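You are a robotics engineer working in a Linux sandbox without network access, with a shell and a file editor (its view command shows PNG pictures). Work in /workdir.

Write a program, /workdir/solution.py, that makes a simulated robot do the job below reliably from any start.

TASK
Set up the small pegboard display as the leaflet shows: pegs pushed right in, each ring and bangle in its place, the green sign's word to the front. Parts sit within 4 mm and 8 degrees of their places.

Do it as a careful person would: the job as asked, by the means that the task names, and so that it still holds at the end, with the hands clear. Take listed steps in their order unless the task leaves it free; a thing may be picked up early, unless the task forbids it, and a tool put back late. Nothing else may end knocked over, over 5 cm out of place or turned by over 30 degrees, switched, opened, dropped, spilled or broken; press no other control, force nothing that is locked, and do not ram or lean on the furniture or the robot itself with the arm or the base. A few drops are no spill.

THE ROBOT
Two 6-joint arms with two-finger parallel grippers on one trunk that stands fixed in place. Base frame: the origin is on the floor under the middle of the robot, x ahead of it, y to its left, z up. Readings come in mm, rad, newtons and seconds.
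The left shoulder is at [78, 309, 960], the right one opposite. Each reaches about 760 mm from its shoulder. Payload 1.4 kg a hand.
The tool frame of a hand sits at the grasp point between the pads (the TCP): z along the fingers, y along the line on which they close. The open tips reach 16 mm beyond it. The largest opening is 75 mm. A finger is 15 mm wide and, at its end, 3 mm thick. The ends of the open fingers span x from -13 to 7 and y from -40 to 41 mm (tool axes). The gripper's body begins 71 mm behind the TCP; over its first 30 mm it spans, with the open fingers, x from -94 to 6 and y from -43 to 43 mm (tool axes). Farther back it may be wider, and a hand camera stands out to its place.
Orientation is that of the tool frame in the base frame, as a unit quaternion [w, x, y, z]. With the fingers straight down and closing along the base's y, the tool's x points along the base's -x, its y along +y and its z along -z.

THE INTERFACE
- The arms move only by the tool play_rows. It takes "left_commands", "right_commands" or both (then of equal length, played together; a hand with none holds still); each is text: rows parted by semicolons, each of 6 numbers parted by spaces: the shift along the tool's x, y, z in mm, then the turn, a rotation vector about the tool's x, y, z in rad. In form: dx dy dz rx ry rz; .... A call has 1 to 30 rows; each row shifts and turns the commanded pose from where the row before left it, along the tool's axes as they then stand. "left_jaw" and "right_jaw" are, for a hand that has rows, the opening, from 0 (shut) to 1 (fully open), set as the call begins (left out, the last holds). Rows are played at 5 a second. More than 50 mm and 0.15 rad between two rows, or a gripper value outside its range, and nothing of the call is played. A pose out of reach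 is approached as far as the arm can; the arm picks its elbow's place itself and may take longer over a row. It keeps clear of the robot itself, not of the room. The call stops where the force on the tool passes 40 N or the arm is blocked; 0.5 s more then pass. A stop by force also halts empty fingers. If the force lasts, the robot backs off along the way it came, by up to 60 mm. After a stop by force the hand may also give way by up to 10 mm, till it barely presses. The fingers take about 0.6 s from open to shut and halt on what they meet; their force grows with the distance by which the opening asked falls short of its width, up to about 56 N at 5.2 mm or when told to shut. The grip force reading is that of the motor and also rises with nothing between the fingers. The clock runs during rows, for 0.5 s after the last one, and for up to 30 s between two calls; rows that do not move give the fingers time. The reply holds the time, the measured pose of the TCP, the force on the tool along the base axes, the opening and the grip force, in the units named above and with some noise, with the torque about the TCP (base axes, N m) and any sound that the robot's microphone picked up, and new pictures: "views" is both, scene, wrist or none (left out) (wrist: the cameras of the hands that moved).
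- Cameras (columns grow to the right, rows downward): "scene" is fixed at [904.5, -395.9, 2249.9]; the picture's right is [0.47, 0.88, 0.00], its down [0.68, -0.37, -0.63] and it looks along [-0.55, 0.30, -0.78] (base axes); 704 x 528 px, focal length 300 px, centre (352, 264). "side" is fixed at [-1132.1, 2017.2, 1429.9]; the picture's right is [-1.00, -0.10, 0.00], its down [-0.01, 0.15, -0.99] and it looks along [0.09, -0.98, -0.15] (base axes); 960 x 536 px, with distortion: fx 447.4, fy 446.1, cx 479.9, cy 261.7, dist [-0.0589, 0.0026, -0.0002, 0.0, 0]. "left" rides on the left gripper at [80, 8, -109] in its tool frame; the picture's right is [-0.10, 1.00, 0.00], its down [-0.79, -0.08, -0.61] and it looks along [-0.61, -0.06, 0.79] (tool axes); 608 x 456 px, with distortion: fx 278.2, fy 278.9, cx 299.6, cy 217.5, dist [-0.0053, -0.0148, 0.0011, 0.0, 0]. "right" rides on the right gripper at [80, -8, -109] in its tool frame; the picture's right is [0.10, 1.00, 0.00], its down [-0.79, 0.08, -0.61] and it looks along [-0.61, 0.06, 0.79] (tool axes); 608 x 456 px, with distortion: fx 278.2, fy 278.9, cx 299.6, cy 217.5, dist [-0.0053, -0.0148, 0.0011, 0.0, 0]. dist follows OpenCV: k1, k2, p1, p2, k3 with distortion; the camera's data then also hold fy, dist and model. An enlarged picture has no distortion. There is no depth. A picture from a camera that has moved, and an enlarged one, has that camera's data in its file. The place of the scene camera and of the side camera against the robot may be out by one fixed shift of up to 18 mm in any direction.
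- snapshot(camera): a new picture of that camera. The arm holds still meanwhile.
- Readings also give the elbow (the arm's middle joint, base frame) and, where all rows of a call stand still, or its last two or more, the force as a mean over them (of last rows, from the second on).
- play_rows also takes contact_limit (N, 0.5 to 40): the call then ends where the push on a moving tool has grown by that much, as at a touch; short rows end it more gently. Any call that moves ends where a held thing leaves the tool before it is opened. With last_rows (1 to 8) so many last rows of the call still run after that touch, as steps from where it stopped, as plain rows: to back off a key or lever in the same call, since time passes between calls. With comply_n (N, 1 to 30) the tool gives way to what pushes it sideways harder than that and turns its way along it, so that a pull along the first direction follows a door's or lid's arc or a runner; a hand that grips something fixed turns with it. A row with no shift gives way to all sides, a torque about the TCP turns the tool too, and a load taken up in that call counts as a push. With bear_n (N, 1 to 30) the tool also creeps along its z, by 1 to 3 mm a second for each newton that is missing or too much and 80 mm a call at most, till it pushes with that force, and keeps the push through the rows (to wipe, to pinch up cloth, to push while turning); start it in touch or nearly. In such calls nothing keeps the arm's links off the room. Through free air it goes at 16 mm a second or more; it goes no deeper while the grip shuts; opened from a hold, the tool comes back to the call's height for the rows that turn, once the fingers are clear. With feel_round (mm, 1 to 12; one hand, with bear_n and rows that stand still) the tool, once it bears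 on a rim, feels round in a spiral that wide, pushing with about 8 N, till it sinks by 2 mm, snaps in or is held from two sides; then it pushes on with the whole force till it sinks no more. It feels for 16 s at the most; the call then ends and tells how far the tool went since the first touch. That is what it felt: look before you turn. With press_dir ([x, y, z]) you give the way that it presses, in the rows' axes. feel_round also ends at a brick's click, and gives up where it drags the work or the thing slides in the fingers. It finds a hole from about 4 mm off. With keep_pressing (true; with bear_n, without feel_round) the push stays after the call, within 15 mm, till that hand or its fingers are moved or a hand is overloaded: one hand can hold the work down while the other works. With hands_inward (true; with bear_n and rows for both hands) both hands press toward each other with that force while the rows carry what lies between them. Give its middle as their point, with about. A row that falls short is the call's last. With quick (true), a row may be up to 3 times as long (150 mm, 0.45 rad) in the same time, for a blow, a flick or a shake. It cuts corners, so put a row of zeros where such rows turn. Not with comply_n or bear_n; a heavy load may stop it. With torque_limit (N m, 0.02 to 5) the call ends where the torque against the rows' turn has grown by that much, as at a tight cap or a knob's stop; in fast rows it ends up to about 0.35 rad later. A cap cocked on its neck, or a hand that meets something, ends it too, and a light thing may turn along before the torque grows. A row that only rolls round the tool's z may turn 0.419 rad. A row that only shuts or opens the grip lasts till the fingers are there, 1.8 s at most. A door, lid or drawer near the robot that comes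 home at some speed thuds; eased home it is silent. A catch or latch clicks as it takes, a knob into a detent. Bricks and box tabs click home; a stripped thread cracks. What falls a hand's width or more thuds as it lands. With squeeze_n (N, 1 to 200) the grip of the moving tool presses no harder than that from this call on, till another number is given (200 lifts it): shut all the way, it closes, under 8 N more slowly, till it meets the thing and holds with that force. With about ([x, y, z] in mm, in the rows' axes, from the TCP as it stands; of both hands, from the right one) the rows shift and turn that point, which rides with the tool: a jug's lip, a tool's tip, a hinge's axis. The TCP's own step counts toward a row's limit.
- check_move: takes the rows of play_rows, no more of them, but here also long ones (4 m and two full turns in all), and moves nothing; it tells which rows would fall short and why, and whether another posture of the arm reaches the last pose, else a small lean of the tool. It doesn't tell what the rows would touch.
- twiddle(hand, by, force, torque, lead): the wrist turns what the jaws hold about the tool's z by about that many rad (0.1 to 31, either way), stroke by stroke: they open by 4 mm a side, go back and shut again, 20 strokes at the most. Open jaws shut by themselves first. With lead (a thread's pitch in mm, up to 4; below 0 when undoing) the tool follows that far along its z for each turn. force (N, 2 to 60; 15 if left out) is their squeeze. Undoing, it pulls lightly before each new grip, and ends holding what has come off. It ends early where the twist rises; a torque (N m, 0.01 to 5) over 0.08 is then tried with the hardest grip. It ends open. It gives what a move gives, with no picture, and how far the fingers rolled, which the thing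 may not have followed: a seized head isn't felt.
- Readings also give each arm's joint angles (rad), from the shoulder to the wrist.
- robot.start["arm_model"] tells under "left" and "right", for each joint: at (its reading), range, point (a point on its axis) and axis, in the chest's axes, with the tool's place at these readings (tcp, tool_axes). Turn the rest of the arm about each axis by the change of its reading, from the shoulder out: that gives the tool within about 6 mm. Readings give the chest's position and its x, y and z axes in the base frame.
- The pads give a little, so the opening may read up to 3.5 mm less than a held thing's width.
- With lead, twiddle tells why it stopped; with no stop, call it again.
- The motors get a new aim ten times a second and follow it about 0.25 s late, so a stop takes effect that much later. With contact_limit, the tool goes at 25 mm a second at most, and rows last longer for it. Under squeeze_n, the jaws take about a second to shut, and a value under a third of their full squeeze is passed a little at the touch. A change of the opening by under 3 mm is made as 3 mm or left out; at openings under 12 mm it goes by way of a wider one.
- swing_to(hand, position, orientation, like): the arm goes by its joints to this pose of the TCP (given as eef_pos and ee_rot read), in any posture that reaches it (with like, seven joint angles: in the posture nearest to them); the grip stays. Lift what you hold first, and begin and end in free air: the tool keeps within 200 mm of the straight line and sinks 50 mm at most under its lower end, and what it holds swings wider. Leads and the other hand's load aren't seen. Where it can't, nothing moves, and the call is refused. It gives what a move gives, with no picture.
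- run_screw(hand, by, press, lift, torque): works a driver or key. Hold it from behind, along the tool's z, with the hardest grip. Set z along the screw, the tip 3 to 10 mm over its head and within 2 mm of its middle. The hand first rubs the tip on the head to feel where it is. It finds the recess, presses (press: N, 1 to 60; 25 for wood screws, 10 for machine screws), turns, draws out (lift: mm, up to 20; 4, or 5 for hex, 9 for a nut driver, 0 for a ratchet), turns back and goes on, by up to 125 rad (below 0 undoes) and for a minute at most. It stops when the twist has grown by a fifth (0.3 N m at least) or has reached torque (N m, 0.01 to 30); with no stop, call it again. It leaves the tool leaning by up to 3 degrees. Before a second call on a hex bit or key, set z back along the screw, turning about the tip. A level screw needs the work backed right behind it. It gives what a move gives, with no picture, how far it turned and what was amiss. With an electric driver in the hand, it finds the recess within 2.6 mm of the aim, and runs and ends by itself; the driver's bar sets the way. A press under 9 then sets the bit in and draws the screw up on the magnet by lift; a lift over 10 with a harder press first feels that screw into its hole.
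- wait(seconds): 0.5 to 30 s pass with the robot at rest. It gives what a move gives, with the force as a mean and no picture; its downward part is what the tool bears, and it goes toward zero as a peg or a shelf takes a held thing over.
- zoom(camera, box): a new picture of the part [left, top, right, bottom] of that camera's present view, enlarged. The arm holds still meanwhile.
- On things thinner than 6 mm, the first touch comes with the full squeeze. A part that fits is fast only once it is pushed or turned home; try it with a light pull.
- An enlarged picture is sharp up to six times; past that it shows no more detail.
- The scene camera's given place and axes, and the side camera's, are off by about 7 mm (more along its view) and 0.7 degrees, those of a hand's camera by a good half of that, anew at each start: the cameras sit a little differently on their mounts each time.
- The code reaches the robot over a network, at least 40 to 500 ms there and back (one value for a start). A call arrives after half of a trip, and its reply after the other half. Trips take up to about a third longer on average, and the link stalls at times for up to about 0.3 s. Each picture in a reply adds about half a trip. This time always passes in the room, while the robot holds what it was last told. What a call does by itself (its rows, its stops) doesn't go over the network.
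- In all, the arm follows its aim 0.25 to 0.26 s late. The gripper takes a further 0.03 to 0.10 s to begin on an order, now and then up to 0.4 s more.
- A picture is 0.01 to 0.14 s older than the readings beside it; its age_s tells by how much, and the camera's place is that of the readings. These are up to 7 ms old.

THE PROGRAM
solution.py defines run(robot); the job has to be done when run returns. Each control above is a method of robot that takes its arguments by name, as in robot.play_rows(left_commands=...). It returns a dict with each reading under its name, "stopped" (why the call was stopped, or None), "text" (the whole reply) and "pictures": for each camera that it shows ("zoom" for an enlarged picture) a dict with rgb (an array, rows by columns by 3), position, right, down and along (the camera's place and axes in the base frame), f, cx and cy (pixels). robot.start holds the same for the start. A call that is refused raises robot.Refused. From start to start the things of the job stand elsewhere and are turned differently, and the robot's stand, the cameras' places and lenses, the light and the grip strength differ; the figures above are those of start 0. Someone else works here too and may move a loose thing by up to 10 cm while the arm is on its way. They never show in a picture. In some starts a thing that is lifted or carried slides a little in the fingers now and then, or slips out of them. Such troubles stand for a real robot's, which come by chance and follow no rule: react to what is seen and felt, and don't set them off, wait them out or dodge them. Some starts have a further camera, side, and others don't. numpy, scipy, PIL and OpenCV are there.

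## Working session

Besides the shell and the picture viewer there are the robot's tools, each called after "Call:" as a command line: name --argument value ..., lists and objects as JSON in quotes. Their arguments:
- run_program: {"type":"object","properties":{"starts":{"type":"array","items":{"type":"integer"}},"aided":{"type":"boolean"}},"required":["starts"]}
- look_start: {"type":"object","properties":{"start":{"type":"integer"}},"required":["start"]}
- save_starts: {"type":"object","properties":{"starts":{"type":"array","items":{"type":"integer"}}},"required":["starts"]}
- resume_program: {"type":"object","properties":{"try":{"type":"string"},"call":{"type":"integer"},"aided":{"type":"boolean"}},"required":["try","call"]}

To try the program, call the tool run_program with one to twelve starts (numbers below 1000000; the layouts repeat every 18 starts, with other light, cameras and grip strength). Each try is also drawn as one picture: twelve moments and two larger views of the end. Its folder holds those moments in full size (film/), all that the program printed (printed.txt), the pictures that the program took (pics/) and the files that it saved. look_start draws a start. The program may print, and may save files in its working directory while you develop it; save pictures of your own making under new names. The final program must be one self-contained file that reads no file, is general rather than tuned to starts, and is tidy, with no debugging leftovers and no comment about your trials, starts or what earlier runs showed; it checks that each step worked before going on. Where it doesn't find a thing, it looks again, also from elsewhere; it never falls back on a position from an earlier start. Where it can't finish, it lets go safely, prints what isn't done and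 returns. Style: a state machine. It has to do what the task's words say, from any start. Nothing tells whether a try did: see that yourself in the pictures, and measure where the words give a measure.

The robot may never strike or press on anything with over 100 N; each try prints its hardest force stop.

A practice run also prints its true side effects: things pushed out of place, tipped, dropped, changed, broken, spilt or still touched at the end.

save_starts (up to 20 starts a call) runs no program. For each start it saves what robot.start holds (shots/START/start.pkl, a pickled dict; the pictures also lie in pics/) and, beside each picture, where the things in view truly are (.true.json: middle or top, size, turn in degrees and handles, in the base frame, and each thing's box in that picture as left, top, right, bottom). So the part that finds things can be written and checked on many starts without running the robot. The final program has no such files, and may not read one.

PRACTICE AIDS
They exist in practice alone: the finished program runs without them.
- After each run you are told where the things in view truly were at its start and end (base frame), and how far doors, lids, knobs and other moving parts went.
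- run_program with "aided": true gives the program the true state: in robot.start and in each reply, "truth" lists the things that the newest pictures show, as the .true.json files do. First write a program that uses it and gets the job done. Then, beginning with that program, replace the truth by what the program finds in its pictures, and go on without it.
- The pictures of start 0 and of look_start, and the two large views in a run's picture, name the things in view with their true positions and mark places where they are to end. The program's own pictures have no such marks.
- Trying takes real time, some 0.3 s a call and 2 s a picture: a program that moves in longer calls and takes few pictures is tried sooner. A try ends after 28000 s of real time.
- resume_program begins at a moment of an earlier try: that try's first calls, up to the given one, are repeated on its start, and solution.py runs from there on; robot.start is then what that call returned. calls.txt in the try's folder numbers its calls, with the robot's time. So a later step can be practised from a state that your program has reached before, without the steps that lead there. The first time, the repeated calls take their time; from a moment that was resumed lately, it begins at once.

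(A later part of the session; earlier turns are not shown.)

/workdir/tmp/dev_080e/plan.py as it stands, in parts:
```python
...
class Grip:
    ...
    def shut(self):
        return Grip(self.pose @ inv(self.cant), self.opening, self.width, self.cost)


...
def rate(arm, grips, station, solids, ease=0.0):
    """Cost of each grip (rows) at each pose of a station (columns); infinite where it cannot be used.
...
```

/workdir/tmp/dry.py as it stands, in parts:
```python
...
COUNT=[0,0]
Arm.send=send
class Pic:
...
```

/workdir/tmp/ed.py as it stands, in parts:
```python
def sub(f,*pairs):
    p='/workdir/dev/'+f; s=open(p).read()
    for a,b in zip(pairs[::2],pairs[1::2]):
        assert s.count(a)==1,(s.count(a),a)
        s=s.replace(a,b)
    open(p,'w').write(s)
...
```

```bash
cd /workdir; diff tmp/dev_079/core.py dev/core.py; diff tmp/dev_079/plan.py dev/plan.py; diff tmp/dev_079/act.py dev/act.py; cat tmp/ow.py; cat tmp/mp.py
```

```text
173a174,175
> # Radii of the spheres along the upper arm, the forearm and the wrist.
> LINKS = [45] * 4 + [40] * 7 + [42, 30]
187c189
<              + [elbow + (knuckle - elbow) * t for t in (0.25, 0.5, 0.75, 1.0)]
---
>              + [elbow + (knuckle - elbow) * t for t in np.linspace(0.25, 1, 7)]
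190c192
<     return np.concatenate([np.stack(links, -2), tool], -2), np.r_[[45] * 4, [40] * 4, 42, 30, balls[:, 3]]
---
>     return np.concatenate([np.stack(links, -2), tool], -2), np.r_[LINKS, balls[:, 3]]
266a269,270
> # What the trunk's platform hides from a camera.
> PLATFORM = Box(shift(0, 0, 830), (188, 520, 28))
276a281,282
> # The largest steady offset (rad) between a joint's command and its reading that comes about in free air.
> BIAS = 0.036
363c369
<         own = np.linalg.norm(centres[..., 10:, None, :] - centres[..., None, :2, :], axis=-1) - radii[10:, None] - radii[:2]
---
>         own = np.linalg.norm(centres[..., len(LINKS):, None, :] - centres[..., None, :2, :], axis=-1) - balls[:, 3:] - radii[:2]
485a492
>         self.synchronous &= np.linalg.norm(self.force) < 19
492c499,501
<         """After a stop the robot's commanded pose is known only roughly; this sets it to the one that is noted."""
---
>         """After a stop or a hard push the robot's commanded pose is known only roughly; this sets it anew."""
>         self.bias = np.clip(self.bias, -BIAS / 3, BIAS / 3)
>         self.command = forward(self.stand, self.aim(self.read))
500a510,514
>     def learn(self, change):
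>         """Corrects the steady offsets of the joints."""
>         self.bias = np.clip(self.bias + change, -BIAS, BIAS)
>         self.synchronous &= np.abs(self.bias).max() < BIAS
> 
520c534
<         self.bias += np.where(sure, learn * (self.lag - BAND * way), 0)
---
>         self.learn(np.where(sure, learn * (self.lag - BAND * way), 0))
537,540c551,559
<         if not self.follow(self.route(goal, solids, **options), step) or self.short_of(forward(self.base, goal)):
<             raise Trouble("the %s arm was held up on its way" % self.name)
<         if not self.synchronous and self.clearance(self.q, solids) > 15:
<             self.synchronise()
---
>         for _ in range(2):
>             if not self.follow(self.route(goal, solids, **options), step):
>                 break
>             short = self.short_of(forward(self.base, goal))
>             if (short or not self.synchronous) and self.clearance(self.q, solids) > 15:
>                 self.synchronise()
>             if not short:
>                 return
>         raise Trouble("the %s arm was held up on its way" % self.name)
589c608
<             self.bias += np.where((way != 0) & (went > 0.001), 0.25 * (self.lag - BAND * way), 0)
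---
>             self.learn(np.where((way != 0) & (went > 0.001), 0.25 * (self.lag - BAND * way), 0))
154c154
<         return TRUNK[:1] + [s for t in self.things if t not in without and t.shape.half.max() > size for s in t.screens()]
---
>         return [PLATFORM] + [s for t in self.things if t not in without and t.shape.half.max() > size for s in t.screens()]
172c172
<     """A pose of the tool in a thing's frame, the opening to come with, the width to expect, and a cost."""
---
>     """A pose of the tool in a thing's frame, the opening to come with, the width to expect, and a cost.
174c174,176
<     def __init__(self, T, opening, width, cost=0.0, picks=True, places=True, squeeze=200):
---
>     The cant is the turn (degrees) about the tool's x that the pads give to the thing as they shut."""
> 
>     def __init__(self, T, opening, width, cost=0.0, picks=True, places=True, squeeze=200, cant=0.0):
176c178,181
<         self.picks, self.places, self.squeeze = picks, places, squeeze
---
>         self.picks, self.places, self.squeeze, self.cant = picks, places, squeeze, turn("x", cant)
> 
>     def shut(self):
>         return Grip(self.pose @ inv(self.cant), self.opening, self.width, self.cost)
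224c229,230
<     "bangle": [Grip(pinch((0, y, 0), 0, p, 5), 22, 6, abs(p - 15) / 50) for y in (-34, 34) for p in (-15, 0, 15, 30, 42)],
---
>     "bangle": [Grip(pinch((0, y, 0), 0, p, 5), 22, 6, abs(p - 15) / 50, cant=np.sign(y) * (3.3 + p / 8))
>                for y in (-34, 34) for p in (-15, 0, 15, 30, 42, 49)],
356c362
<     screens = TRUNK[:1] + [solid for solid in solids if type(solid) is Box and solid.half.max() > 115]
---
>     screens = [PLATFORM] + [solid for solid in solids if type(solid) is Box and solid.half.max() > 115]
425c431,432
<         free = np.minimum(free, np.minimum(ball_gap(a[:, :10], r[:10], b, s), ball_gap(a, r, b[:, :10], s[:10])) - 15)
---
>         n = len(LINKS)
>         free = np.minimum(free, np.minimum(ball_gap(a[:, :n], r[:n], b, s), ball_gap(a, r, b[:, :n], s[:n])) - 15)
447c454
<         return np.where(fit, rate(arm, grips, self.goal, self.later, self.ease), np.inf)
---
>         return np.where(fit, rate(arm, [g.shut() for g in grips], self.goal, self.later, self.ease), np.inf)
500a508,512
>         def transfer(poses, costs):
>             stations = [resting(thing, T) for T in poses]
>             rests = Station([s.poses for s in stations], stations[0].way, costs=np.repeat(costs, len(stations[0].poses)))
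>             return Transfer(self.bench, self.arms, thing, rests, ease=self.ease, final=False)
> 
505,508c517,519
<             spots, costs = spots + passing, np.r_[costs, self.going_on(passing, self.solids)[0] + detour(passing, costs)]
<         stations = [resting(thing, T) for T in spots]
<         rests = Station([s.poses for s in stations], stations[0].way, stations[0].hovers, np.repeat(costs, len(stations[0].poses)))
<         return Transfer(self.bench, self.arms, thing, rests, ease=self.ease, final=False)
---
>             picks, relays = transfer(spots, costs).going_on(passing, self.solids)
>             spots, costs = spots + passing, np.r_[costs, np.minimum(relays + 4 + staleness(passing), picks + 9 + detour(passing, costs))]
>         return transfer(spots, costs)
628c639
<         grips, users, feet = [g for g in GRIPS[thing.family] if g.places], arms, [F, drifted(F)]
---
>         grips, users, feet = [g.shut() for g in GRIPS[thing.family] if g.places], arms, [F, drifted(F)]
163c163
<     thing.put(arm.pose @ local, arm)
---
>     thing.put(arm.pose @ grip.cant @ local, arm)
"offline world"
from tr import *
from plan import *
def world(L):
    b,A,E=pickle.load(open('/workdir/tmp/w%d.pkl'%L,'rb'))
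    for a in A: a.postures=easy_postures(a); a.read=park(a); a.way=np.zeros(6)
    for t in b.things: t.shape=KINDS[t.kind][0]; t.tried=Counter(); t.seen=0; t.visited=[]; t.missed=[]
    b.put_in_order(); b.racked=b.board.pose
    return b,A,None
Arm.routes=0; Arm.synchronous=True
"map of a bench"
from ow import *
def bmap(b,extra=(),spots=(),out='map.png',texts=()):
    G=ground(100,900,-620,620,1.5,TABLE+6); im=np.full(G.shape[:2]+(3,),255,np.uint8)
    for s in b.clutter[:1]: im[s.distance(G)<0]=(200,200,200)
    for s in extra: im[s.distance(G)<0]=(200,230,255)
    for s in b.solids(clutter=False): im[s.distance(G)<0]=(90,90,90)
    im=np.ascontiguousarray(im[::-1,::-1])
    px=lambda p:(int(im.shape[1]-1-(p[1]+620)/1.5),int(im.shape[0]-1-(p[0]-100)/1.5))
    for t in b.things: cv2.putText(im,t.kind[:4],px(t.pose[:3,3]),0,.4,(0,0,200),1)
    for T,c in spots: cv2.circle(im,px(T[:3,3]),4,(0,160,0) if np.isfinite(c) else (0,0,255),-1)
    for x in range(200,900,100): cv2.putText(im,str(x),px((x,615)),0,.35,(0,0,0),1)
    for y in range(-600,601,100): cv2.putText(im,str(y),px((105,y)),0,.35,(0,0,0),1)
    cv2.imwrite(out,im)
```

```bash
cd /workdir; sed -n 130,624p dev/core.py
```

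```text
    T = inv(base) @ T
    x, z = T[..., :3, 0], T[..., :3, 2]
    w = T[..., :3, 3] - REACH * z - OFFSET * x
    q0 = np.arctan2(w[..., 1], w[..., 0])
    out = np.stack([np.cos(q0), np.sin(q0), 0 * q0], -1)
    side = np.cross(UP, out)
    b = np.arcsin(np.clip(-(z * side).sum(-1), -1, 1))
    a = np.arctan2((z * out).sum(-1), z[..., 2])
    z1 = out * np.sin(a)[..., None] + UP * np.cos(a)[..., None]
    y1 = side * np.cos(b)[..., None] + z1 * np.sin(b)[..., None]
    q5 = np.arctan2((x * y1).sum(-1), (x * np.cross(side, z1)).sum(-1))
    k = w - WRIST * z1
    r, h = (k * out).sum(-1) - SHOULDER, k[..., 2]
    bend = np.arccos(np.clip((r * r + h * h - UPPER ** 2 - FOREARM ** 2) / (2 * UPPER * FOREARM), -1, 1))
    q1 = np.arctan2(r, h) - np.arctan2(FOREARM * np.sin(bend), UPPER + FOREARM * np.cos(bend))
    return np.stack([q0, q1, bend + CRANK, wrap(a - q1 - bend - CRANK), b + np.pi / 2, q5], -1)


def slack(q):
    """Distance in rad from the nearest joint limit; the stretched elbow counts as one."""
    return np.minimum(q - LOW - [0, 0, 0.15, 0, 0.1, 0], HIGH - q - [0, 0, 0, 0, 0.1, 0]).min(-1)


def gravity(base, q):
    """Torque (N m) of the arm's own weight on each joint."""
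    points, axes, T = chain(base, q)
    tool = T[..., :3, 3] - 30 * T[..., :3, 0] - 100 * T[..., :3, 2]
    middles = [(points[..., i, :] + points[..., i + 1, :]) / 2 for i in range(1, 5)] + [tool]
    torque = np.zeros(np.shape(q))
    for last, (mass, middle) in enumerate(zip((1.2, 1.0, 0.45, 0.4, 0.7), middles), 1):
        arm = np.cross(middle[..., None, :] - points, -9.81e-3 * mass * UP)
        torque += (arm * axes).sum(-1) * (np.arange(6) <= last)
    return torque


# ---------------------------------------------------------------- collision model

FIN = np.array([(x, 0.9 * r - 2, z, r) for x, z, r in (
    (-3, 12, 4), (2, 12, 4), (-8, 3, 5), (1, 3, 5), (-14, -9, 6), (0, -9, 6), (-22, -22, 7), (-2, -22, 7), (-33, -30, 9),
    (-3, -37, 9), (-48, -42, 10), (-27, -55, 11), (-5, -55, 11), (-82, -67, 12), (-65, -55, 12))]
    + [(-89, 4, -66, 6), (-89, 20, -66, 6)])
PALM = np.array([(x, y, -82, 13) for x in (-82, -58, -32, -7) for y in (-31, 0, 31)]
                + [(-44, 0, -115, 32), (-44, 0, -150, 32), (-44, 0, -180, 32), (-82, 0, -102, 15),
                   (20, 0, -105, 13), (55, 0, -115, 13), (96, 0, -126, 24)], float)
# Radii of the spheres along the upper arm, the forearm and the wrist.
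LINKS = [45] * 4 + [40] * 7 + [42, 30]


def hand_balls(gap):
    """Spheres (x, y, z, radius) in the tool frame that stand for the gripper and its camera."""
    fin = FIN + [0, gap / 2, 0, 0]
    return np.vstack([fin * [1, -1, 1, 1], fin, PALM])


def arm_balls(base, q, balls):
    """Centres (..., n, 3) and radii of the arm's spheres together with the tool's spheres."""
    points, axes, T = chain(base, q)
    shoulder, elbow, knuckle, wrist = (points[..., i, :] for i in (1, 2, 3, 4))
    links = ([shoulder + (elbow - shoulder) * t for t in (0.1, 0.4, 0.7, 1.0)]
             + [elbow + (knuckle - elbow) * t for t in np.linspace(0.25, 1, 7)]
             + [wrist - 62 * axes[..., 4, :], (wrist + knuckle) / 2 - 45 * axes[..., 4, :]])
    tool = balls[:, :3] @ np.swapaxes(T[..., :3, :3], -1, -2) + T[..., None, :3, 3]
    return np.concatenate([np.stack(links, -2), tool], -2), np.r_[LINKS, balls[:, 3]]


class Box:
    """A solid box, given by the pose of its middle and its half size."""

    def __init__(self, T, half):
        self.pose, self.half = T, np.array(half, float)
        span = np.abs(T[:3, :3]) @ self.half
        self.low, self.high = T[:3, 3] - span, T[:3, 3] + span

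    def beyond(self, local):
        return np.abs(local) - self.half

    def distance(self, points):
        d = np.moveaxis(self.beyond((points - self.pose[:3, 3]) @ self.pose[:3, :3]), -1, 0).copy()
        return np.linalg.norm(np.maximum(d, 0), axis=0) + np.minimum(d.max(0), 0)

    def balls(self, radius):
        """Spheres that fill the solid."""
        radius = min(radius, max(self.half))
        ticks = [np.linspace(-1, 1, int(np.ceil(max(h - radius, 0) * 1.6 / radius)) + 1) * max(h - radius, 0)
                 for h in self.half]
        grid = apply(self.pose, np.stack(np.meshgrid(*ticks), -1).reshape(-1, 3))
        return np.c_[grid, np.full(len(grid), radius)][self.distance(grid) < 0]

    def crossing(self, eye, points):
        """Where the lines from the eye (0) to the points (1) enter and leave the box."""
        start = apply(inv(self.pose), eye)
        way = apply(inv(self.pose), points) - start
        way = np.where(np.abs(way) < 1e-9, 1e-9, way)
        a, b = (-self.half - start) / way, (self.half - start) / way
        return np.maximum(np.minimum(a, b).max(1), 0), np.minimum(np.maximum(a, b).min(1), 0.995)

    def hides(self, eye, points):
        """Which points have the solid between them and the eye."""
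        return np.less(*self.crossing(eye, points))


class Can(Box):
    """A cylinder about z, which may have a bore."""
    bore = -np.inf

    def bored(self, radius):
        self.bore = radius
        return self

    def beyond(self, local):
        r = np.hypot(local[..., 0], local[..., 1])
        return np.stack([np.maximum(r - self.half[0], self.bore - r), np.abs(local[..., 2]) - self.half[2]], -1)

    def hides(self, eye, points):
        hit = super().hides(eye, points)
        if hit.any():
            along = np.linspace(*self.crossing(eye, points[hit]), 24)[..., None]
            hit[hit] = (self.distance(eye + along * (points[hit] - eye)) < 0).any(0)
        return hit


def distances(centres, radii, solids):
    """Least distance of spheres (..., n) from each of the solids (..., k); far ones count as 30 mm away."""
    flat = centres.reshape(-1, len(radii), 3)
    low, high = flat.min(0) - radii[:, None] - 30, flat.max(0) + radii[:, None] + 30
    found = np.full(centres.shape[:-2] + (len(solids),), 30.0)
    for k, solid in enumerate(solids):
        near = np.all((solid.high > low) & (solid.low < high), 1)
        if near.any():
            found[..., k] = (solid.distance(centres[..., near, :]) - radii[near]).min(-1)
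    return found


def least_distance(centres, radii, solids):
    return distances(centres, radii, solids).min(-1, initial=30.0)


TRUNK = [Box(shift(0, 0, 830), (162, 520, 28)), Box(shift(-60, 0, 1200), (55, 70, 330)),
         Box(shift(60, 300, 900), (50, 50, 65)), Box(shift(60, -300, 900), (50, 50, 65))]
# What the trunk's platform hides from a camera.
PLATFORM = Box(shift(0, 0, 830), (188, 520, 28))


# ---------------------------------------------------------------- one arm

class Trouble(Exception):
    """A step could not be done as planned."""


BAND = np.array([3.0, 12.5, 6.0, 11.0, 7.5, 5.5]) / 1000
STIFFNESS = np.array([80.0, 80.0, 80.0, 10.0, 10.0, 10.0])
# The largest steady offset (rad) between a joint's command and its reading that comes about in free air.
BIAS = 0.036
SWEEP = np.array([1.0, 1.0, 1.0, 0.7, 0.5, 0.3])


class Arm:
    """One arm. Poses given to it and taken from it are true ones: readings plus the calibrated errors."""

    def __init__(self, robot, name):
        self.robot, self.name = robot, name
        self.sign = 1 if name == "left" else -1
        self.base = self.stand = shift(60.0, 300.0 * self.sign, round(robot.start["chest position"][2]))
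        self.offset, self.play, self.flex = np.zeros(6), np.zeros(6), np.zeros(6)
        self.bias, self.way = np.zeros(6), np.zeros(6)
        self.other, self.read, self.grey = None, None, np.zeros(3)
        self.load, self.forces, self.routes, self.synchronous = np.zeros((0, 4)), {}, 0, True
        self.update(robot.start)
        self.command = forward(self.stand, self.read)
        picture = robot.start["pictures"][name]
        self.mount = inv(self.command) @ camera_pose(picture)

    def update(self, reply):
        q = np.array(reply[self.name + "_joint angles"])[JOINTS]
        if self.name == "left":
            q = q * [-1, 1, 1, 1, -1, -1] + [0, 0, 0, 0, np.pi, 0]
        w, x, y, z = reply[self.name + "_ee_rot"]
        T = forward(self.stand, q)
        miss = np.r_[reply[self.name + "_eef_pos"] - T[:3, 3],
                     log(Rotation.from_quat([x, y, z, w]).as_matrix() @ T[:3, :3].T)]
        weight = np.array([10, 10, 10, 1500, 1500, 1500.0])
        rows = np.vstack([jacobian(self.stand, q) * weight[:, None], np.eye(6) * 2500])
        q = q + np.linalg.lstsq(rows, np.r_[miss * weight, np.zeros(6)], rcond=None)[0]
        if self.read is not None:
            self.way = np.clip(self.way + (q - self.read) / 0.003, -1, 1)
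        self.read = q
        self.gap = reply[self.name + "_finger_gap"]
        self.force = np.array(reply.get(self.name + "_mean force", reply[self.name + "_force"]))

    def effort(self, q):
        """Joint torques (N m) for the forces that the tool is to exert: (point of the tool, force) by name."""
        points, axes, T = chain(self.base, q)
        torque = np.zeros(np.shape(q))
        for point, force in self.forces.values():
            torque += (np.cross((T[..., :3, :3] @ point + T[..., :3, 3])[..., None, :] - points, force) * axes).sum(-1)
        return torque / 1000

    def strain(self, q, way, effort=None):
        """The side of its backlash that each joint lies on, and the torque on it."""
        torque = gravity(self.base, q) - (self.effort(q) if effort is None else effort)
        return np.clip(torque / [0.1, 0.1, 0.1, 0.03, 0.03, 0.03] - way, -1, 1), torque

    def error(self, q, way, effort=None):
        side, torque = self.strain(q, way, effort)
        return self.offset + self.play * side + self.flex * torque

    def aim(self, read):
        """The command under which the joints stay at these readings."""
        return read + self.bias + self.effort(read) / STIFFNESS

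    @property
    def lag(self):
        """How far the command lies beyond what holds the joints where they are."""
        return inverse(self.stand, self.command) - self.aim(self.read)

    @property
    def q(self):
        return self.read + self.error(self.read, self.way)

    @property
    def pose(self):
        return forward(self.base, self.q)

    def to_read(self, q, way=0.0):
        return q - self.error(q, way)

    def solve(self, T):
        return inverse(self.base, T)

    def room(self, q):
        """How far true joint angles q are from the limits, which hold for the readings."""
        return slack(self.to_read(q))

    def clearances(self, q, solids, gap=None, load=None):
        """Distances (mm) of the arm and what it holds from the table, the trunk, its own shoulder and each solid."""
        balls = hand_balls(self.gap if gap is None else gap)
        centres, radii = arm_balls(self.base, q, np.vstack([balls, self.load if load is None else load]))
        table, others = (centres[..., 2] - radii).min(-1) - TABLE + 3, distances(centres, radii, solids)
        centres, radii = arm_balls(self.stand, self.to_read(q), balls)
        own = np.linalg.norm(centres[..., len(LINKS):, None, :] - centres[..., None, :2, :], axis=-1) - balls[:, 3:] - radii[:2]
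        robot = [table, least_distance(centres[..., 4:, :], radii[4:] + 14 * (radii[4:] > 35), TRUNK), own.min((-1, -2))]
        return np.concatenate([np.stack(robot, -1), others], -1)

    def clearance(self, q, solids, gap=None, load=None):
        return self.clearances(q, solids, gap, load).min(-1)

    def apart(self, q, gap=None, load=None, other=None):
        """Least distance from the other arm."""
        load = self.load if load is None else load
        mine, r = arm_balls(self.base, q, np.vstack([hand_balls(self.gap if gap is None else gap), load]))
        o = self.other
        theirs, s = arm_balls(o.base, o.q if other is None else other, np.vstack([hand_balls(o.gap), o.load]))
        square = (mine ** 2).sum(-1)[..., None] + (theirs ** 2).sum(-1) - 2 * mine @ theirs.T
        return (np.sqrt(np.maximum(square, 0)) - r[:, None] - s).min((-1, -2))

    def route(self, goal, solids, margin=18.0, upright=None):
        """A free way through joint space to the goal, as a list of corners."""
        start = self.q

        def free(q):
            return np.c_[self.clearances(q, solids), self.apart(q) - 15]

        ends = np.array([start, goal])
        near = free(ends) - 2
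        if upright is not None:
            least_upright = min(0.9, (forward(self.base, ends)[:, 2, :3] @ upright).min() - 0.05)

        def advance(a, b):
            """The farthest free point on the straight way from a to b."""
            line = np.linspace(a, b, int(np.abs(b - a).max() / 0.025) + 2)
            for first in range(1, len(line), 24):
                q = line[first:first + 24]
                need = np.minimum(margin, (near + 60 * np.abs(q[:, None] - ends).max(-1, keepdims=True)).min(1))
                barred = np.any(free(q) < need, 1)
                if upright is not None:
                    barred |= forward(self.base, q)[:, 2, :3] @ upright < least_upright
                if barred.any():
                    return line[max(first + barred.argmax() - 3, 0)]
            return b

        def grow(tree, aim):
            way = min(tree, key=lambda w: np.linalg.norm((w[-1] - aim) * SWEEP))
            tree.append(way + [advance(way[-1], aim)])
            return tree[-1]

        def shortened(way):
            """Leaves out the corners that are not needed."""
            if len(way) < 3:
                return way
            k = next(k for k in range(len(way) - 1, 0, -1) if k == 1 or advance(way[0], way[k]) is way[k])
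            return way[:1] + shortened(way[k:])

        if advance(start, goal) is goal:
            return [goal]
        random = np.random.default_rng(self.routes)
        trees, self.routes = [[[start]], [[goal]]], self.routes + 1
        for spread in np.geomspace(0.15, 1.0, 24):
            vias = start + (goal - start) * random.uniform(0, 1, (60, 1)) + random.normal(0, spread, (60, 6))
            shifted = np.tile(forward(self.base, ends), (30, 1, 1))
            shifted[:, :3, 3] += random.normal((-50, 0, 120), 150, (60, 3)) * (spread + 0.15)
            vias = random.permutation(np.vstack([vias, self.solve(shifted)]))
            vias = vias[(self.room(vias) > 0.05) & (free(vias).min(1) > margin + 2)]
            for k, via in enumerate(vias[:30]):
                out = grow(trees[k % 2], via)
                back = grow(trees[1 - k % 2], out[-1])
                if back[-1] is out[-1]:
                    way = (out + back[-2::-1])[::1 - 2 * (k % 2)]
                    halves = [q for a, b in zip(way, way[1:]) for q in (a, (a + b) / 2)]
                    return shortened(halves + [goal])[1:]
            margin = max(margin - 0.5, 10.0)
        raise Trouble("no free way for the %s arm" % self.name)

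    def rows(self, commands):
        """Text rows that take the commanded pose through the given commanded joint angles."""
        text, self.played = [], [self.command]
        for T in forward(self.stand, np.clip(commands, LOW + 0.004, HIGH - 0.004)):
            step = inv(self.command) @ T
            row = np.r_[step[:3, 3].round(3), log(step[:3, :3]).round(6)]
            self.command = self.command @ pose(rot(row[3:]), row[:3])
            self.played.append(self.command)
            text.append(" ".join("%.6f" % v for v in row))
        return "; ".join(text)

    def spaced(self, commands, step, start=None):
        """Commanded joint angles, evenly spaced so that no row is longer than the step."""
        path = [inverse(self.stand, self.command) if start is None else start]
        for q in commands:
            path += list(np.linspace(path[-1], q, int(np.abs(q - path[-1]).max() / 0.01) + 2)[1:])
        path = np.array(path)
        T = forward(self.stand, path)
        travel = np.linalg.norm(np.diff(T[:, :3, 3], axis=0), axis=1) / step
        swing = np.linalg.norm(np.diff(T[:, :3, :3], axis=0), axis=(1, 2)) / np.sqrt(2) / 0.12
        length = np.r_[0, np.cumsum(np.maximum(np.maximum(travel, swing), np.abs(np.diff(path, axis=0)).max(1) / 0.15))]
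        n = max(1, int(np.ceil(length[-1])))
        ticks = np.arange(1, n + 1, dtype=float)
        if n > 2:
            ticks = np.r_[0.4, ticks[:-1], n - 0.5, n - 0.15, n]
        return np.stack([np.interp(ticks * length[-1] / n, length, path[:, j]) for j in range(6)], -1)

    def primed(self, commands, step):
        """Like spaced, but the first command, which takes up the slack of the joints, gets rows of its own."""
        return np.vstack([self.spaced(commands[:1], 20.0), self.spaced(commands, step, commands[0])])

    def send(self, commands, **options):
        """Plays commanded joint angles; tells whether all of them ran."""
        if "jaw" in options:
            options[self.name + "_jaw"] = float(np.clip(options.pop("jaw") / 75.0, 0, 1))
        for first in range(0, len(commands), 30):
            options[self.name + "_commands"] = self.rows(commands[first:first + 30])
            try:
                reply = self.robot.play_rows(**options)
            except self.robot.Refused as refusal:
                self.command = self.played[0]
                raise Trouble("the %s arm refuses: %s" % (self.name, refusal))
            if not self.take(reply):
                return False
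        return True

    def take(self, reply):
        self.update(reply)
        self.other.update(reply)
        self.reply = reply
        self.synchronous &= np.linalg.norm(self.force) < 19
        if reply["stopped"] or "reach" in reply["text"]:
            self.command, self.synchronous = forward(self.stand, self.read), False
            return False
        return True

    def synchronise(self):
        """After a stop or a hard push the robot's commanded pose is known only roughly; this sets it anew."""
        self.bias = np.clip(self.bias, -BIAS / 3, BIAS / 3)
        self.command = forward(self.stand, self.aim(self.read))
        x, y, z, w = Rotation.from_matrix(self.command[:3, :3]).as_quat()
        try:
            reply = self.robot.swing_to(hand=self.name, position=self.command[:3, 3].tolist(), orientation=[w, x, y, z],
                                        like=self.reply[self.name + "_joint angles"])
        except self.robot.Refused:
            return
        self.synchronous = self.take(reply)

    def learn(self, change):
        """Corrects the steady offsets of the joints."""
        self.bias = np.clip(self.bias + change, -BIAS, BIAS)
        self.synchronous &= np.abs(self.bias).max() < BIAS

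    def lead(self, path):
        """Commands for the start and the end of each step of a path: each joint is led in the way that it goes."""
        way, last, commands = self.way.copy(), self.q, []
        for q in path:
            way = np.clip(way + (q - last) / 0.003, -1, 1)
            commands += [self.aim(self.to_read(end, way)) + BAND * way for end in (last, q)]
            last = q
        return commands, way

    def follow(self, path, step=35.0, learn=0.5, **options):
        """Moves through true joint angles; tells whether it got to the end without a stop."""
        dense = [self.q]
        for q in path:
            dense += list(np.linspace(dense[-1], q, int(np.abs(q - dense[-1]).max() / 0.03) + 2)[1:])
        commands, way = self.lead(dense[1:])
        before = self.read
        if not self.send(self.primed(commands, step), **options):
            return False
        sure = (np.abs(way) == 1) & (np.abs(self.read - before) > 0.01)
        self.learn(np.where(sure, learn * (self.lag - BAND * way), 0))
        self.way = np.where(sure, way, self.way)
        return True

    def line(self, goal, step=20.0, **options):
        """Moves the tool straight to a pose."""
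        path = self.solve(np.array(between(self.pose, goal, 8.0, 0.05)))
        if self.room(path).min() < min(-0.02, self.room(self.q) - 0.02):
            raise Trouble("the %s arm does not reach" % self.name)
        return self.follow(path, step, **options)

    def go(self, goal, solids, step=40.0, **options):
        """Moves by a free way to a pose or to true joint angles."""
        goal = self.solve(goal) if np.ndim(goal) == 2 else np.asarray(goal, float)
        if self.room(goal) < -0.02:
            raise Trouble("the %s arm does not reach" % self.name)
        self.escape(solids)
        for _ in range(2):
            if not self.follow(self.route(goal, solids, **options), step):
                break
            short = self.short_of(forward(self.base, goal))
            if (short or not self.synchronous) and self.clearance(self.q, solids) > 15:
                self.synchronise()
            if not short:
                return
        raise Trouble("the %s arm was held up on its way" % self.name)

    def short_of(self, goal):
        return np.linalg.norm(self.pose[:3, 3] - goal[:3, 3]) > 28

    def escape(self, solids):
        """Steps straight away from what the arm is touching or nearly touching."""
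        for _ in range(4):
            T = self.pose
            ways = unit(np.array([UP, -T[:3, 2], UP - T[:3, 2], (-1, 0, 0), (-1, 0, 1), (0, 1, 1), (0, -1, 1), (1, 0, 1)]))
            q = self.solve(np.array([[moved(T, d * way) for d in (0, 5, 10, 16)] for way in ways]))
            free = np.minimum(self.clearance(q, solids), 12) - 100 * (self.room(q) < min(0, self.room(self.q)) - 0.01)
            k = int(free.sum(1).argmax())
            if free[k, 0] > 3 or free[k, -1] < free[k, 0] + 2 or not self.line(moved(T, 16 * ways[k]), 8.0):
                return

    def rest(self, rows=0, **options):
        """Takes the lead off all joints, so that friction holds the arm where it is, and waits for some rows."""
        return self.send(list(self.spaced([self.aim(self.read)], 10.0)) + [self.aim(self.read)] * rows, **options)

    def settle(self, goal, point=(0, 0, 0), tolerance=0.7, lever=40.0, weights=None, tries=14):
        """Nudges single joints until a point of the tool is where the goal pose has it."""
        scale = np.diag([1, 1, 1, lever, lever, lever])
        if weights is not None:
            scale[:3, :3] = weights
        extra, misses = np.full(6, -0.002), []
        for _ in range(tries):
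            T = self.pose
            here = apply(T, point)
            miss = scale @ np.r_[apply(goal, point) - here, log(goal[:3, :3] @ T[:3, :3].T)]
            misses.append(np.linalg.norm(miss))
            if misses[-1] < tolerance or (len(misses) > 4 and min(misses[-4:]) > max(0.8 * misses[-5], 2.0)):
                break
            rows = scale @ jacobian(self.base, self.q, here)
            choices = []
            for mask in SUBSETS:
                step = np.zeros(6)
                step[mask] = np.linalg.lstsq(rows[:, mask], miss, rcond=None)[0]
                noise = (0.0012 * np.linalg.norm(rows[:, mask])) ** 2
                choices.append((np.sum((miss - rows @ step) ** 2) + 0.5 * noise + 1e3 * step @ step, step))
            step = min(choices, key=lambda c: c[0])[1]
            way, before = np.sign(step), self.read
            backlash = self.error(before, np.where(way == 0, self.way, way)) - self.error(before, self.way)
            commands = [self.aim(before + part - backlash) + way * (BAND + extra) for part in (0, step)]
            if not self.send(self.primed(commands, 10.0)):
                return np.inf
            went = (self.read - before) * way
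            short = np.abs(step - backlash) - went
            extra += np.where(way != 0, np.clip(np.where(went < 0.0005, 0.002, 0.5 * short), -0.002, 0.003), 0)
            self.learn(np.where((way != 0) & (went > 0.001), 0.25 * (self.lag - BAND * way), 0))
        else:
            T = self.pose
            miss = scale @ np.r_[apply(goal, point) - apply(T, point), log(goal[:3, :3] @ T[:3, :3].T)]
        return np.linalg.norm(miss)

    def grip(self, gap, squeeze=200, rows=5):
        """Sets the fingers while the arm stands still."""
        self.rest(rows, jaw=gap, squeeze_n=squeeze)


SUBSETS = [np.array([bool(n >> j & 1) for j in range(6)]) for n in range(1, 64)]


def camera_pose(picture):
    axes = np.array([picture["right"], picture["down"], picture["along"]]).T
    return pose(Rotation.from_matrix(axes).as_matrix(), picture["position"])
```

```bash
cd /workdir/tmp; cat > e1.py <<'EOF'
from ed import *
sub('plan.py','''        return np.where(fit, rate(arm, [g.shut() for g in grips], self.goal, self.later, self.ease), np.inf)''',
'''        grips = [g.shut() if self.final else g for g in grips]
        return np.where(fit, rate(arm, grips, self.goal, self.later, self.ease), np.inf)''')
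EOF
python e1.py
sed -i 's/^Arm.send=send/Arm.send=send\ndef sync(s): s.bias*=0; s.synchronous=True; s.command=forward(s.stand,s.aim(s.read))\nArm.synchronise=sync/' dry.py
export OMP_NUM_THREADS=1 OPENBLAS_NUM_THREADS=1
(python dry.py 10 46 > dryA.txt 2>&1 &) ; python dry.py 28 64 > dryB.txt 2>&1; sleep 20; cat dryA.txt dryB.txt
```

```text
L28 ~teal:r2[384,72] ~pink:r3[538,-54] ~pink:l3[594,394] ~purple:r9[538,-68] ~purple:l9 
   TROUBLE CARRY purple: the purple cannot be set down @['carry'] 
   TROUBLE CARRY purple: the purple cannot be set down @['carry'] 
   TROUBLE CARRY purple: the purple cannot be set down @['carry'] 
   TROUBLE CARRY purple: the purple cannot be set down @['carry'] [82, 30] 45s 169MB
L64 ~orange:r2[398,-152] ~teal:r2[384,72] ~pink:r8[538,-68] ~pink:l10[594,394] ~purple:r8[538,-68] ~purple:l9 
   TROUBLE CARRY purple: the purple cannot be set down @['carry'] 
   TROUBLE CARRY purple: the purple cannot be set down @['carry'] 
   TROUBLE CARRY purple: the purple cannot be set down @['carry'] 
   TROUBLE CARRY purple: the purple cannot be set down @['carry'] [100, 36] 60s 205MB
```

```bash
cd /workdir/tmp; sleep 100; cat dryA.txt; sed -n 1,376p ../dev/act.py
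```

```text
L10 ~orange:r8[398,-152] ~teal:r2[384,72] ~pink:r9[538,-68] ~pink:l10[594,394] ~purple:r9[538,-68] ~purple:l9[664,324] ~cone:r15[593,-348] ~ring:r7[370,2] ~ring:r10[370,-96] slide[663,-90,-156] slide[664,-90,-74] slide[526,-226,-44] board:l7 > q1.7 shelf:l6 > cone:l7 {5.3}[482,-54] ring:r8 q1.7 cone:r2 q1.3 cone:r6 {inf}[482,-68] ring:r7 q1.5 cone:r2 q1.5 orange:r9 teal:l2 pink:l3 purple:l3[412,114] purple:r10 sign:l3[552,156] sign:l2[412,114] sign:r7 q1.2 [786, 315] 167s 245MB
from plan import *
#BEGIN


# ---------------------------------------------------------------- looking

# How freely a mounted thing may shift (mm) along and turn (degrees) about the display's axes.
PLAY = {"board": (3, 3, 1, 0.3, 1.5, 1), "peg": (4, 0.3, 0.3, 0.1, 1.2, 0.8), "shelf": (3, 0.7, 0.7, 0.5, 2, 1),
        "cone": (2, 2, 0.7, 2, 2, 0.1), "ring": (0.7, 0.7, 2.5, 4, 4, 0.1), "bangle": (4, 1, 0.7, 0.1, 3, 5),
        "sign": (0.7, 4, 1.5, 1.5, 2, 0.5)}
# The same for things that are held, in the tool's axes.
HELD_PLAY = {"peg": (1.2, 0.6, 1.2, 2.5, 5, 0.1), "bangle": (2, 0.8, 2, 4, 2.5, 1.5), "cone": (1.2, 0.6, 1.2, 0.6, 0.8, 0.6)}


class Lost(Trouble):
    """A thing is not where it was thought to be."""

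    def __init__(self, thing, text="the %s is not where it was"):
        super().__init__(text % thing.kind)
        self.thing = thing


def around(thing, margin):
    return apply(thing.pose, CORNERS * (thing.shape.half + margin))


def picture(arm, points=None):
    """A picture from the hand at rest, enlarged round some points if they are given."""
    arm.rest(2)
    if points is not None:
        wide = View(arm, arm.robot.start["pictures"][arm.name])
        pixels = np.clip(wide.project(points), 0, wide.size)
        half = np.clip(np.max(np.ptp(pixels, axis=0) / wide.size), 1 / 6, 1) * wide.size / 2
        middle = np.clip((pixels.min(0) + pixels.max(0)) / 2, half, wide.size - half)
        if half[0] < 0.42 * wide.size[0]:
            box = [int(v) for v in np.r_[middle - half, middle + half]]
            return View(arm, arm.robot.zoom(camera=arm.name, box=box)["pictures"]["zoom"])
    return View(arm, arm.robot.snapshot(camera=arm.name)["pictures"][arm.name])


def looseness(bench, thing, viewer, reach):
    """How freely a thing may shift (mm) and turn (degrees) along and about the axes of a frame, and that frame."""
    if thing.holder:
        play = HELD_PLAY.get(thing.family, (2, 0.8, 2, 1.5, 2.5, 1.5))
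        return play if thing.holder is viewer else (2, 2, 2, 1.5, 1.5, 1.5), thing.holder.pose @ shift(z=8)
    if thing.carrier is None:
        return resting_play(thing.kind, thing.pose, reach)
    pivot = apply(thing.pose, {"board": (0, 0, -105), "peg": (0, 0, 28)}.get(thing.family, (0, 0, 0)))
    scale = max(reach / 9, 1) ** np.array([1, 1, 0, 0, 0, 1]) if thing is bench.board else 1
    return np.multiply(PLAY[thing.family], scale), pose(bench.foot.pose[:3, :3], pivot)


def sight(bench, thing, views, reach=6.0):
    """Refits a thing where it is thought to be; tells whether the pictures bear it out, or None if it is hidden."""
    ringed = thing.kind == "cone" and len(bench.riders(thing)) > 1
    T, screens = thing.pose, bench.screens(*bench.riders(thing) if ringed else [thing], size=0)
    play, frame = looseness(bench, thing, views[0].arm, reach)

    def variants(best):
        """Other poses to start from: a held thing may have swivelled or slid between the pads, long things also fit
        fairly well when slid along, a cone may stand on the rim of its recess, and holes are found only from close by."""
        S, slips, poor = best.pose, [], best.merit < (0.55 if ringed else 0.88 if thing.kind == "shelf" else 0.7)
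        if thing.holder and (thing.kind == "peg" or poor):
            slips = [turn("y", a) for a in (-16, -8, 8, 16)]
            if poor:
                slips += [turn("y", a) for a in (-32, -24, 24, 32)] + [shift(-6), shift(6), shift(z=6), shift(z=12)]
                slips += [turn("x", a) for a in (-4, 4) if thing.kind == "peg"]
            slips = [frame @ slip @ inv(frame) @ T for slip in slips]
        if thing.kind == "peg":
            return slips + [S @ shift(z=z) for z in (-5, 5)]
        if thing.kind == "cone" and thing.carrier is bench.shelf:
            return [T @ shift(z=-22) @ turn(axis, a) @ shift(z=24) for axis in "xy" for a in (-9, 9)]
        if thing.carrier is bench.foot:
            ticks = 7 * np.arange(-(reach // 7), reach // 7 + 1)
            return [T @ shift(x, y) for x in ticks for y in ticks]
        slides = (-30, -20, -10, 10, 20, 30) if thing.carrier is None else (-6, 6) * (thing.kind == "sign")
        return slips + [S @ shift(y=y) for y in slides if thing.shape.half[1] > 60]

    # Between the fingers the glossy cone shows hardly any colour, and its outline may fade away.
    glossy = thing.kind == "cone" and thing.holder
    colour = None if ringed or glossy else thing.colour
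    found = careful_fit(RINGED if ringed else thing.shape, colour, T, views, play, reach, screens, frame, variants)
    away = np.linalg.norm(found.pose[:3, 3] - T[:3, 3])
    if found.seen < 24:
        return None
    if found.merit < 0.48 + np.clip(0.03 * (away - 3), 0, 0.2):
        return None if glossy else False
    if thing.holder is views[0].arm and thing.kind != "peg":
        # A part that is half hidden is measured worse than it was in free air.
        thing.seen = max(thing.seen, found.seen)
        if found.seen < 0.8 * thing.seen and away < 4:
            return True
    if thing.carrier is bench.foot:
        bench.foot.put(standing(spot_of(found.pose @ inv(SEAT))))
    thing.put(found.pose, thing.carrier)
    return True


def track(bench, thing, views, reach=6.0):
    """Sights a thing, and widens the search as long as the pictures speak against it."""
    shows = sight(bench, thing, views, reach)
    if shows is False and reach < (20 if thing.shape.half.max() > 100 else 12):
        return track(bench, thing, views, reach + min(reach, 8) + 2)
    return shows


def relocate(bench, thing, views, area):
    """Searches an area of the bench for a thing that has been moved or has fallen; tells whether it was found."""
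    others = [t.pose[:3, 3] for t in bench.things if t is not thing and t.kind == thing.kind]
    screens, best, T = bench.screens(*bench.riders(thing)), 0.55, None
    for way in range(len(KINDS[thing.kind][2])):
        for found in find(thing.kind, views, area, len(others) + 1, screens, way=way):
            if all(np.linalg.norm(found.pose[:3, 3] - p) > 15 for p in others):
                fits = [refine(thing.kind, found.pose, [view], screens, 3.0) for view in views]
                support = sum(f.support * f.seen for f in fits) / (sum(f.seen for f in fits) + 15)
                if support > best:
                    best, T = support, found.pose
    if T is None:
        return False
    if thing.kind == "sign":
        T = faced(T, views, screens)
    if thing.carrier is bench.foot:
        T = max(T @ thing.likes(), key=lambda S: S[:3, 0] @ thing.pose[:3, 0])
        bench.foot.put(standing(spot_of(T @ inv(SEAT))))
    thing.put(T, bench.foot if thing.carrier is bench.foot else None)
    return True


def vantage(arm, point, direction, distance, solids, screens):
    """A posture from which the hand's camera sees a point from about a direction and a distance."""
    random = np.random.default_rng(2)
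    n = 4000
    back = unit(unit(np.array(direction, float)) + random.normal(0, 0.3, (n, 3)))
    away = distance * random.uniform(0.8, 1.4, n)
    across = unit(np.cross(back, random.normal(0, 1, (n, 3))))
    cameras = np.tile(np.eye(4), (n, 1, 1))
    cameras[:, :3] = np.stack([across, np.cross(-back, across), -back, point + away[:, None] * back], -1)
    q = arm.solve(cameras @ turn("x", -20) @ inv(arm.mount))
    cost = np.sum((back - unit(np.array(direction, float))) ** 2, 1) * 8 + np.log(away / distance) ** 2 * 6 + 0.1 * np.abs(q[:, 5])
    order = np.array([k for k in np.argsort(cost) if arm.room(q[k]) > 0.08][:300], int)
    if len(order):
        order = order[(arm.clearance(q[order], solids) > 24) & (arm.apart(q[order]) > 40)]
    for k in order:
        if not hidden(cameras[k, :3, 3], point[None], screens)[0]:
            return q[k]
    return None


# ---------------------------------------------------------------- handling

FRICTION = 0.42
WEIGHTS = {"foot": 7.5, "board": 5.7, "shelf": 0.65, "sign": 0.9, "bangle": 0.2}


def holds(arm, grip):
    return grip.width - 4.5 < arm.gap < grip.width + 3


def attach(bench, thing, T, arm, grip):
    """Notes that an arm has taken a thing which lay at T; the pads have centred it."""
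    local = inv(arm.pose) @ T
    local[1, 3] -= apply(local, grip.pose[:3, 3])[1]
    thing.put(arm.pose @ grip.cant @ local, arm)
    thing.grip, thing.seen, thing.failures = grip, 0, 0
    thing.tried[arm, grip] += 1
    bear(bench, thing)


def bear(bench, thing):
    """Has the arm allow for the bulk and the weight of what it holds."""
    arm = thing.holder
    arm.load = np.vstack([rider.balls(inv(arm.pose) @ rider.pose) for rider in bench.riders(thing)])
    arm.forces = {"weight": (thing.local[:3, 3], WEIGHTS.get(thing.family, 0.1) * UP)}


def unload(arm):
    arm.load, arm.forces = np.zeros((0, 4)), {}


def move(arm, goal, step=15.0, **options):
    """Moves straight to a pose; a stop on the way is a trouble."""
    if not arm.line(goal, step, **options) or arm.short_of(goal):
        raise Trouble("the %s arm was held up" % arm.name)


def yield_to(arm, goal, step=4.0):
    """Aims at a pose without leading the joints, so that what the hand touches can guide it."""
    if not arm.send(arm.spaced([arm.aim(arm.to_read(arm.solve(goal)))], step)):
        raise Trouble("the %s arm was stopped" % arm.name)


def close_in(arm, goal, back, tolerance=1.2):
    """Brings the fingers exactly to a pose, from a direction; if they land on something, they back off and aim anew."""
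    for again, limit in ((False, 3.5), (True, 6.0)):
        if again:
            move(arm, moved(arm.pose, 9 * back), 10.0)
            arm.settle(moved(goal, 11 * back), (0, 0, 10), 1.5, 25.0)
        move(arm, moved(goal, 3 * back), 10.0)
        if arm.settle(goal, (0, 0, 10), tolerance, 25.0) < limit:
            return
    raise Trouble("the fingers of the %s hand do not get to their place" % arm.name)


def tilted(thing, place, vertex, shift_by, about_x, about_y):
    """The tool pose with the held thing near its place, tilted about one of its vertices."""
    return place @ pose(p=np.add(vertex, shift_by)) @ turn("x", about_x) @ turn("y", about_y) @ pose(p=-vertex) @ inv(thing.local)


def seat_board(arm, board, place):
    """Puts one corner of the tilted board into the slot, against its corner, and then rights the board."""
    vertex = np.array([-9, 130 * arm.sign, -117.5])
    tip, weight = apply(board.local, vertex), arm.forces["weight"]

    def at(x, y, depth, about_x, about_y):
        return tilted(board, place, vertex, (x, y * arm.sign, 28 - depth), -about_x * arm.sign, -about_y)

    move(arm, at(4, -5, -8, 3, 10))
    arm.settle(at(4, -5, -8, 3, 10), tip, 1.5, 100)
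    move(arm, at(4, -5, 8, 3, 10), 3.0, learn=0)
    arm.forces["press"] = (tip, place[:3, :3] @ [-1.5, 1.5 * arm.sign, -1.5])
    for step in ((8, 3, 10), (9, 3, 7), (11, 3, 4), (13, 3, 2), (14, 3, 0), (15, 2, 0), (17, 1, 0), (22, 0, 0), (30, 0, 0)):
        yield_to(arm, at(0, 0, *step))
    arm.forces = {"weight": weight}
    yield_to(arm, at(0, 0, 40, 0, 0))
    arm.forces = {"press": (np.zeros(3), -12 * UP)}
    arm.rest()


def rock_down(arm, board, place):
    """Holds a board that binds right over its slot and rocks it, so that it goes down."""
    home, arm.forces = place @ inv(board.local), {"press": (np.zeros(3), -2 * UP)}
    arm.rest()
    wiggle(arm, np.zeros(3), moved(home, (arm.pose - home)[2, 3] * UP), moved(home, -2 * UP), place[:3, :2].T, 4.0)
    arm.rest(2)


def seat_sign(arm, sign, place):
    """Lays the front lip of the tilted sign against the board's face and then rights the sign."""
    side = np.sign(inv(sign.local)[1, 3] - 100 * inv(sign.local)[1, 2] + 1e-6)
    vertex = np.array([-9.8, 70 * side, -22.3])
    tip = apply(sign.local, vertex)

    def at(x, depth, about_x, about_y):
        return tilted(sign, place, vertex, (x, 0, 14 - depth), -about_x * side, -about_y)

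    move(arm, at(-5, -4, 2, 13))
    arm.settle(at(-5, -4, 2, 13), tip, 0.8, 70)
    for step in ((-5, 5.5, 2, 13), (3.5, 6, 2, 13), (3.5, 6.5, 2, 7), (3, 7.5, 2, 2), (3, 8, 2, 0), (2, 9, 1, 0),
                 (1.5, 11, 0, 0), (0.8, 13, 0, 0)):
        move(arm, at(*step), 3.0, learn=0)


def give(bench, peg):
    """How far the board may lean back at the height of a peg before it stands firm."""
    return 2.0 + 0.03 * (peg.pose[2, 3] - bench.foot.pose[2, 3])


def sunk(peg, view, place):
    """How deep a peg is in its hole, told by how much of its thin end shows against the board."""
    near, z = unit(apply(inv(peg.pose), view.eye) * [1, 1, 0]), np.arange(23.5, 38.6, 0.5)
    lines = [apply(peg.pose, 4.9 * near + z[:, None] * UP), apply(peg.pose, 7 * near + (z[:, None] - 22) * UP),
             apply(place, circle(21.5 * UP, *np.eye(3)[:2], 15.0, len(z))[0])]
    end, body, board = tint(view.sample(view.blurred(0.5), np.array(lines))) * [0.3, 1, 1]
    showing = np.linalg.norm(end - np.median(board, 0), axis=1) - np.linalg.norm(end - np.median(body, 0), axis=1)
    return 38.8 - z[np.cumsum(np.r_[0, showing[:-1]]).argmax()]


def wiggle(arm, point, start, end, across, sway, phase=0.0, rows=28):
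    """Goes from one pose to another while the wrist sways a point of the tool to all sides in the plane of two axes."""
    n = np.arange(1, rows + 1)
    heading, size = phase + np.pi * n / rows, sway * np.sin(np.pi * n / 3.5)
    path = arm.solve(np.array([moved(end, max(0, 1 - 1.4 * k / rows) * (start - end)[:3, 3]) for k in n]))
    levers = across @ jacobian(arm.base, arm.q, apply(arm.pose, point))[:3, 3:5]
    path[:, 3:5] += np.c_[np.cos(heading), np.sin(heading)] * size[:, None] @ np.linalg.pinv(levers, 0.15).T
    commands = arm.lead(path)[0][1::2]
    if not arm.send(np.vstack([arm.spaced(commands[:1], 30.0), commands[1:]])):
        raise Trouble("the %s arm was stopped" % arm.name)


def seat_peg(bench, arm, peg, place):
    """Rubs the peg's tip lightly on the hole and works it in; after a miss it backs off and aims anew.

    place() gives the peg's present place. Positions are those of the tip, from the mouth of the hole."""
    def at(position):
        return place() @ pose(p=position - 17.3 * UP) @ inv(peg.local)

    def tip():
        return apply(peg.local, (0, 0, 38.8))

    def look():
        view = picture(arm, apply(peg.pose, CORNERS * [60, 60, 42] + [0, 0, 10]))
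        if not holds(arm, peg.grip):
            raise Lost(peg)
        if not track(bench, bench.board, [view]):
            raise Lost(bench.board)
        sight(bench, peg, [view], 4.0)
        return view, apply(inv(place()) @ arm.pose, tip()) - 21.5 * UP

    # One camera tells the distance along its line of sight least well; a touch shows where the face seems to be.
    face, drift = -0.9, np.zeros(3)
    for attempt in range(7):
        move(arm, at(-5 * UP), 6.0, learn=0)
        ray = 21.5 * UP - apply(inv(place()), look()[0].eye)
        mouth = face * ray / ray[2]
        arm.settle(at(mouth - 1.5 * UP), tip(), 0.7, 20.0, tries=7)
        start, reached, stalls = mouth - drift, 0.0, 0
        arm.forces["press"] = (tip(), 1.0 * place()[:3, 2])
        while stalls < (3 if reached else 1):
            end = start + UP * (min(6.5, 17.5 - reached) if reached else give(bench, peg) / 2)
            wiggle(arm, tip(), at(start), at(end), place()[:3, :2].T, 3.3 + 0.3 * attempt + stalls, 0.9 * (attempt + stalls))
            view, start = look()
            depth = sunk(peg, view, place())
            if min(depth, start[2] + 1.5) > 12:
                return
            entered = depth > 2.9 or (min(depth, start[2]) > 1.1 and np.hypot(*start[:2]) < 1.6)
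            stalls, reached = (0, depth) if entered and depth > reached + 1 else (stalls + 1, reached)
        del arm.forces["press"]
        move(arm, moved(arm.pose, -(reached + 4) * place()[:3, 2]), 3.0, learn=0)
        if not reached:
            face = (face + np.clip(start[2], -2.5, 1.5)) / 2
            drift = np.clip(0.5 * drift + 0.3 * (start - mouth), -2, 2) * [1, 1, 0]
    raise Trouble("a peg does not find its hole")


def press_peg(bench, arm, peg, place, extra):
    """Pushes a peg right in with the tips of the shut fingers, which sway so that it does not bind."""
    axis, R, tip = place[:3, 2], arm.pose[:3, :3], np.array([5.0, 0, 16])
    home = pose(R, apply(place, (0, 0, -39)) - 1.5 * UP - R @ tip)
    clear = moved(home, (min((inv(place) @ peg.pose)[2, 3], 0) - 3.5) * axis)
    move(arm, moved(clear, -7 * axis))
    arm.grip(0, rows=4)
    arm.settle(clear, tip, 1.0, 10.0)
    wiggle(arm, tip, clear, moved(home, (0.75 * give(bench, peg) + extra) * axis), place[:3, :2].T, 1.5, rows=21)


def shove(arm, start, by):
    """Pushes slowly with the tips of the shut fingers from a pose on, and draws them back."""
    close_in(arm, start, -start[:3, 2], 0.8)
    for goal in (moved(start, by), moved(start, UP)):
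        move(arm, goal, 1.5, learn=0)


def lower(arm, thing, place, heights=(4.0, 0.0), push=0.0):
    """Brings the held thing down to its place, centring it at each of some heights, and pushes it on (N)."""
    goal, middle = place @ inv(thing.local), thing.local[:3, 3]
    move(arm, moved(goal, (heights[0] + 2) * UP), 6.0)
    for height in heights:
        limit, tries = (2.5 + 0.1 * height, 10) if height > 0 else (4.0, 3)
        if all(arm.settle(moved(goal, height * UP), middle, 0.8, 30.0, np.diag([1, 1, 0.6]), tries) > limit for _ in range(2)):
            raise Trouble("the %s does not come down to its place" % thing.kind)
    if push:
        arm.forces["press"] = (middle, -push * UP)
        arm.rest(3)


def drag(arm, foot, grip, way):
    """Slides the pinched foot along a way of spots. The arm bears part of its weight and makes up for the friction."""
    soles, ahead, aim = CORNERS[::2] * [50, 135, 17], np.zeros(3), spot_of(foot.pose)
    local = inv(arm.pose) @ foot.pose
    lift = 3.0 if abs(grip.pose[1, 3]) > 60 else 5.0
    shares = np.maximum(WEIGHTS["foot"] - lift * (1 + soles[:, 1] * grip.pose[1, 3] / 135 ** 2), 0) / 4
    for spot in list(way[4:-2:4]) + [way[-1]] * 3:
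        headings = unit(apply(standing(spot), soles) - apply(foot.pose, soles))
        arm.forces = dict(enumerate(zip(apply(local, soles), FRICTION * shares[:, None] * headings)))
        arm.forces["weight"] = (np.array([0, 0, 12.0]), lift * UP)
        path = arm.solve(standing(sweep(aim, spot + ahead)[1:]) @ inv(local))
        if arm.room(path).min() < -0.02 or not arm.follow(path, 6.0, learn=0):
            return
        aim = spot + ahead
        foot.put(standing(spot_of(arm.pose @ local)))
        lag = spot_gap(spot_of(foot.pose), spot)
        if not holds(arm, grip) or np.any(np.abs(lag) > [35, 35, 14]):
            return
        if np.all(spot == way[-1]) and np.all(np.abs(lag) < [3, 4, 1.2]):
            return
        ahead = np.clip(ahead + 0.8 * lag, [-20, -20, -10], [20, 20, 10])
```

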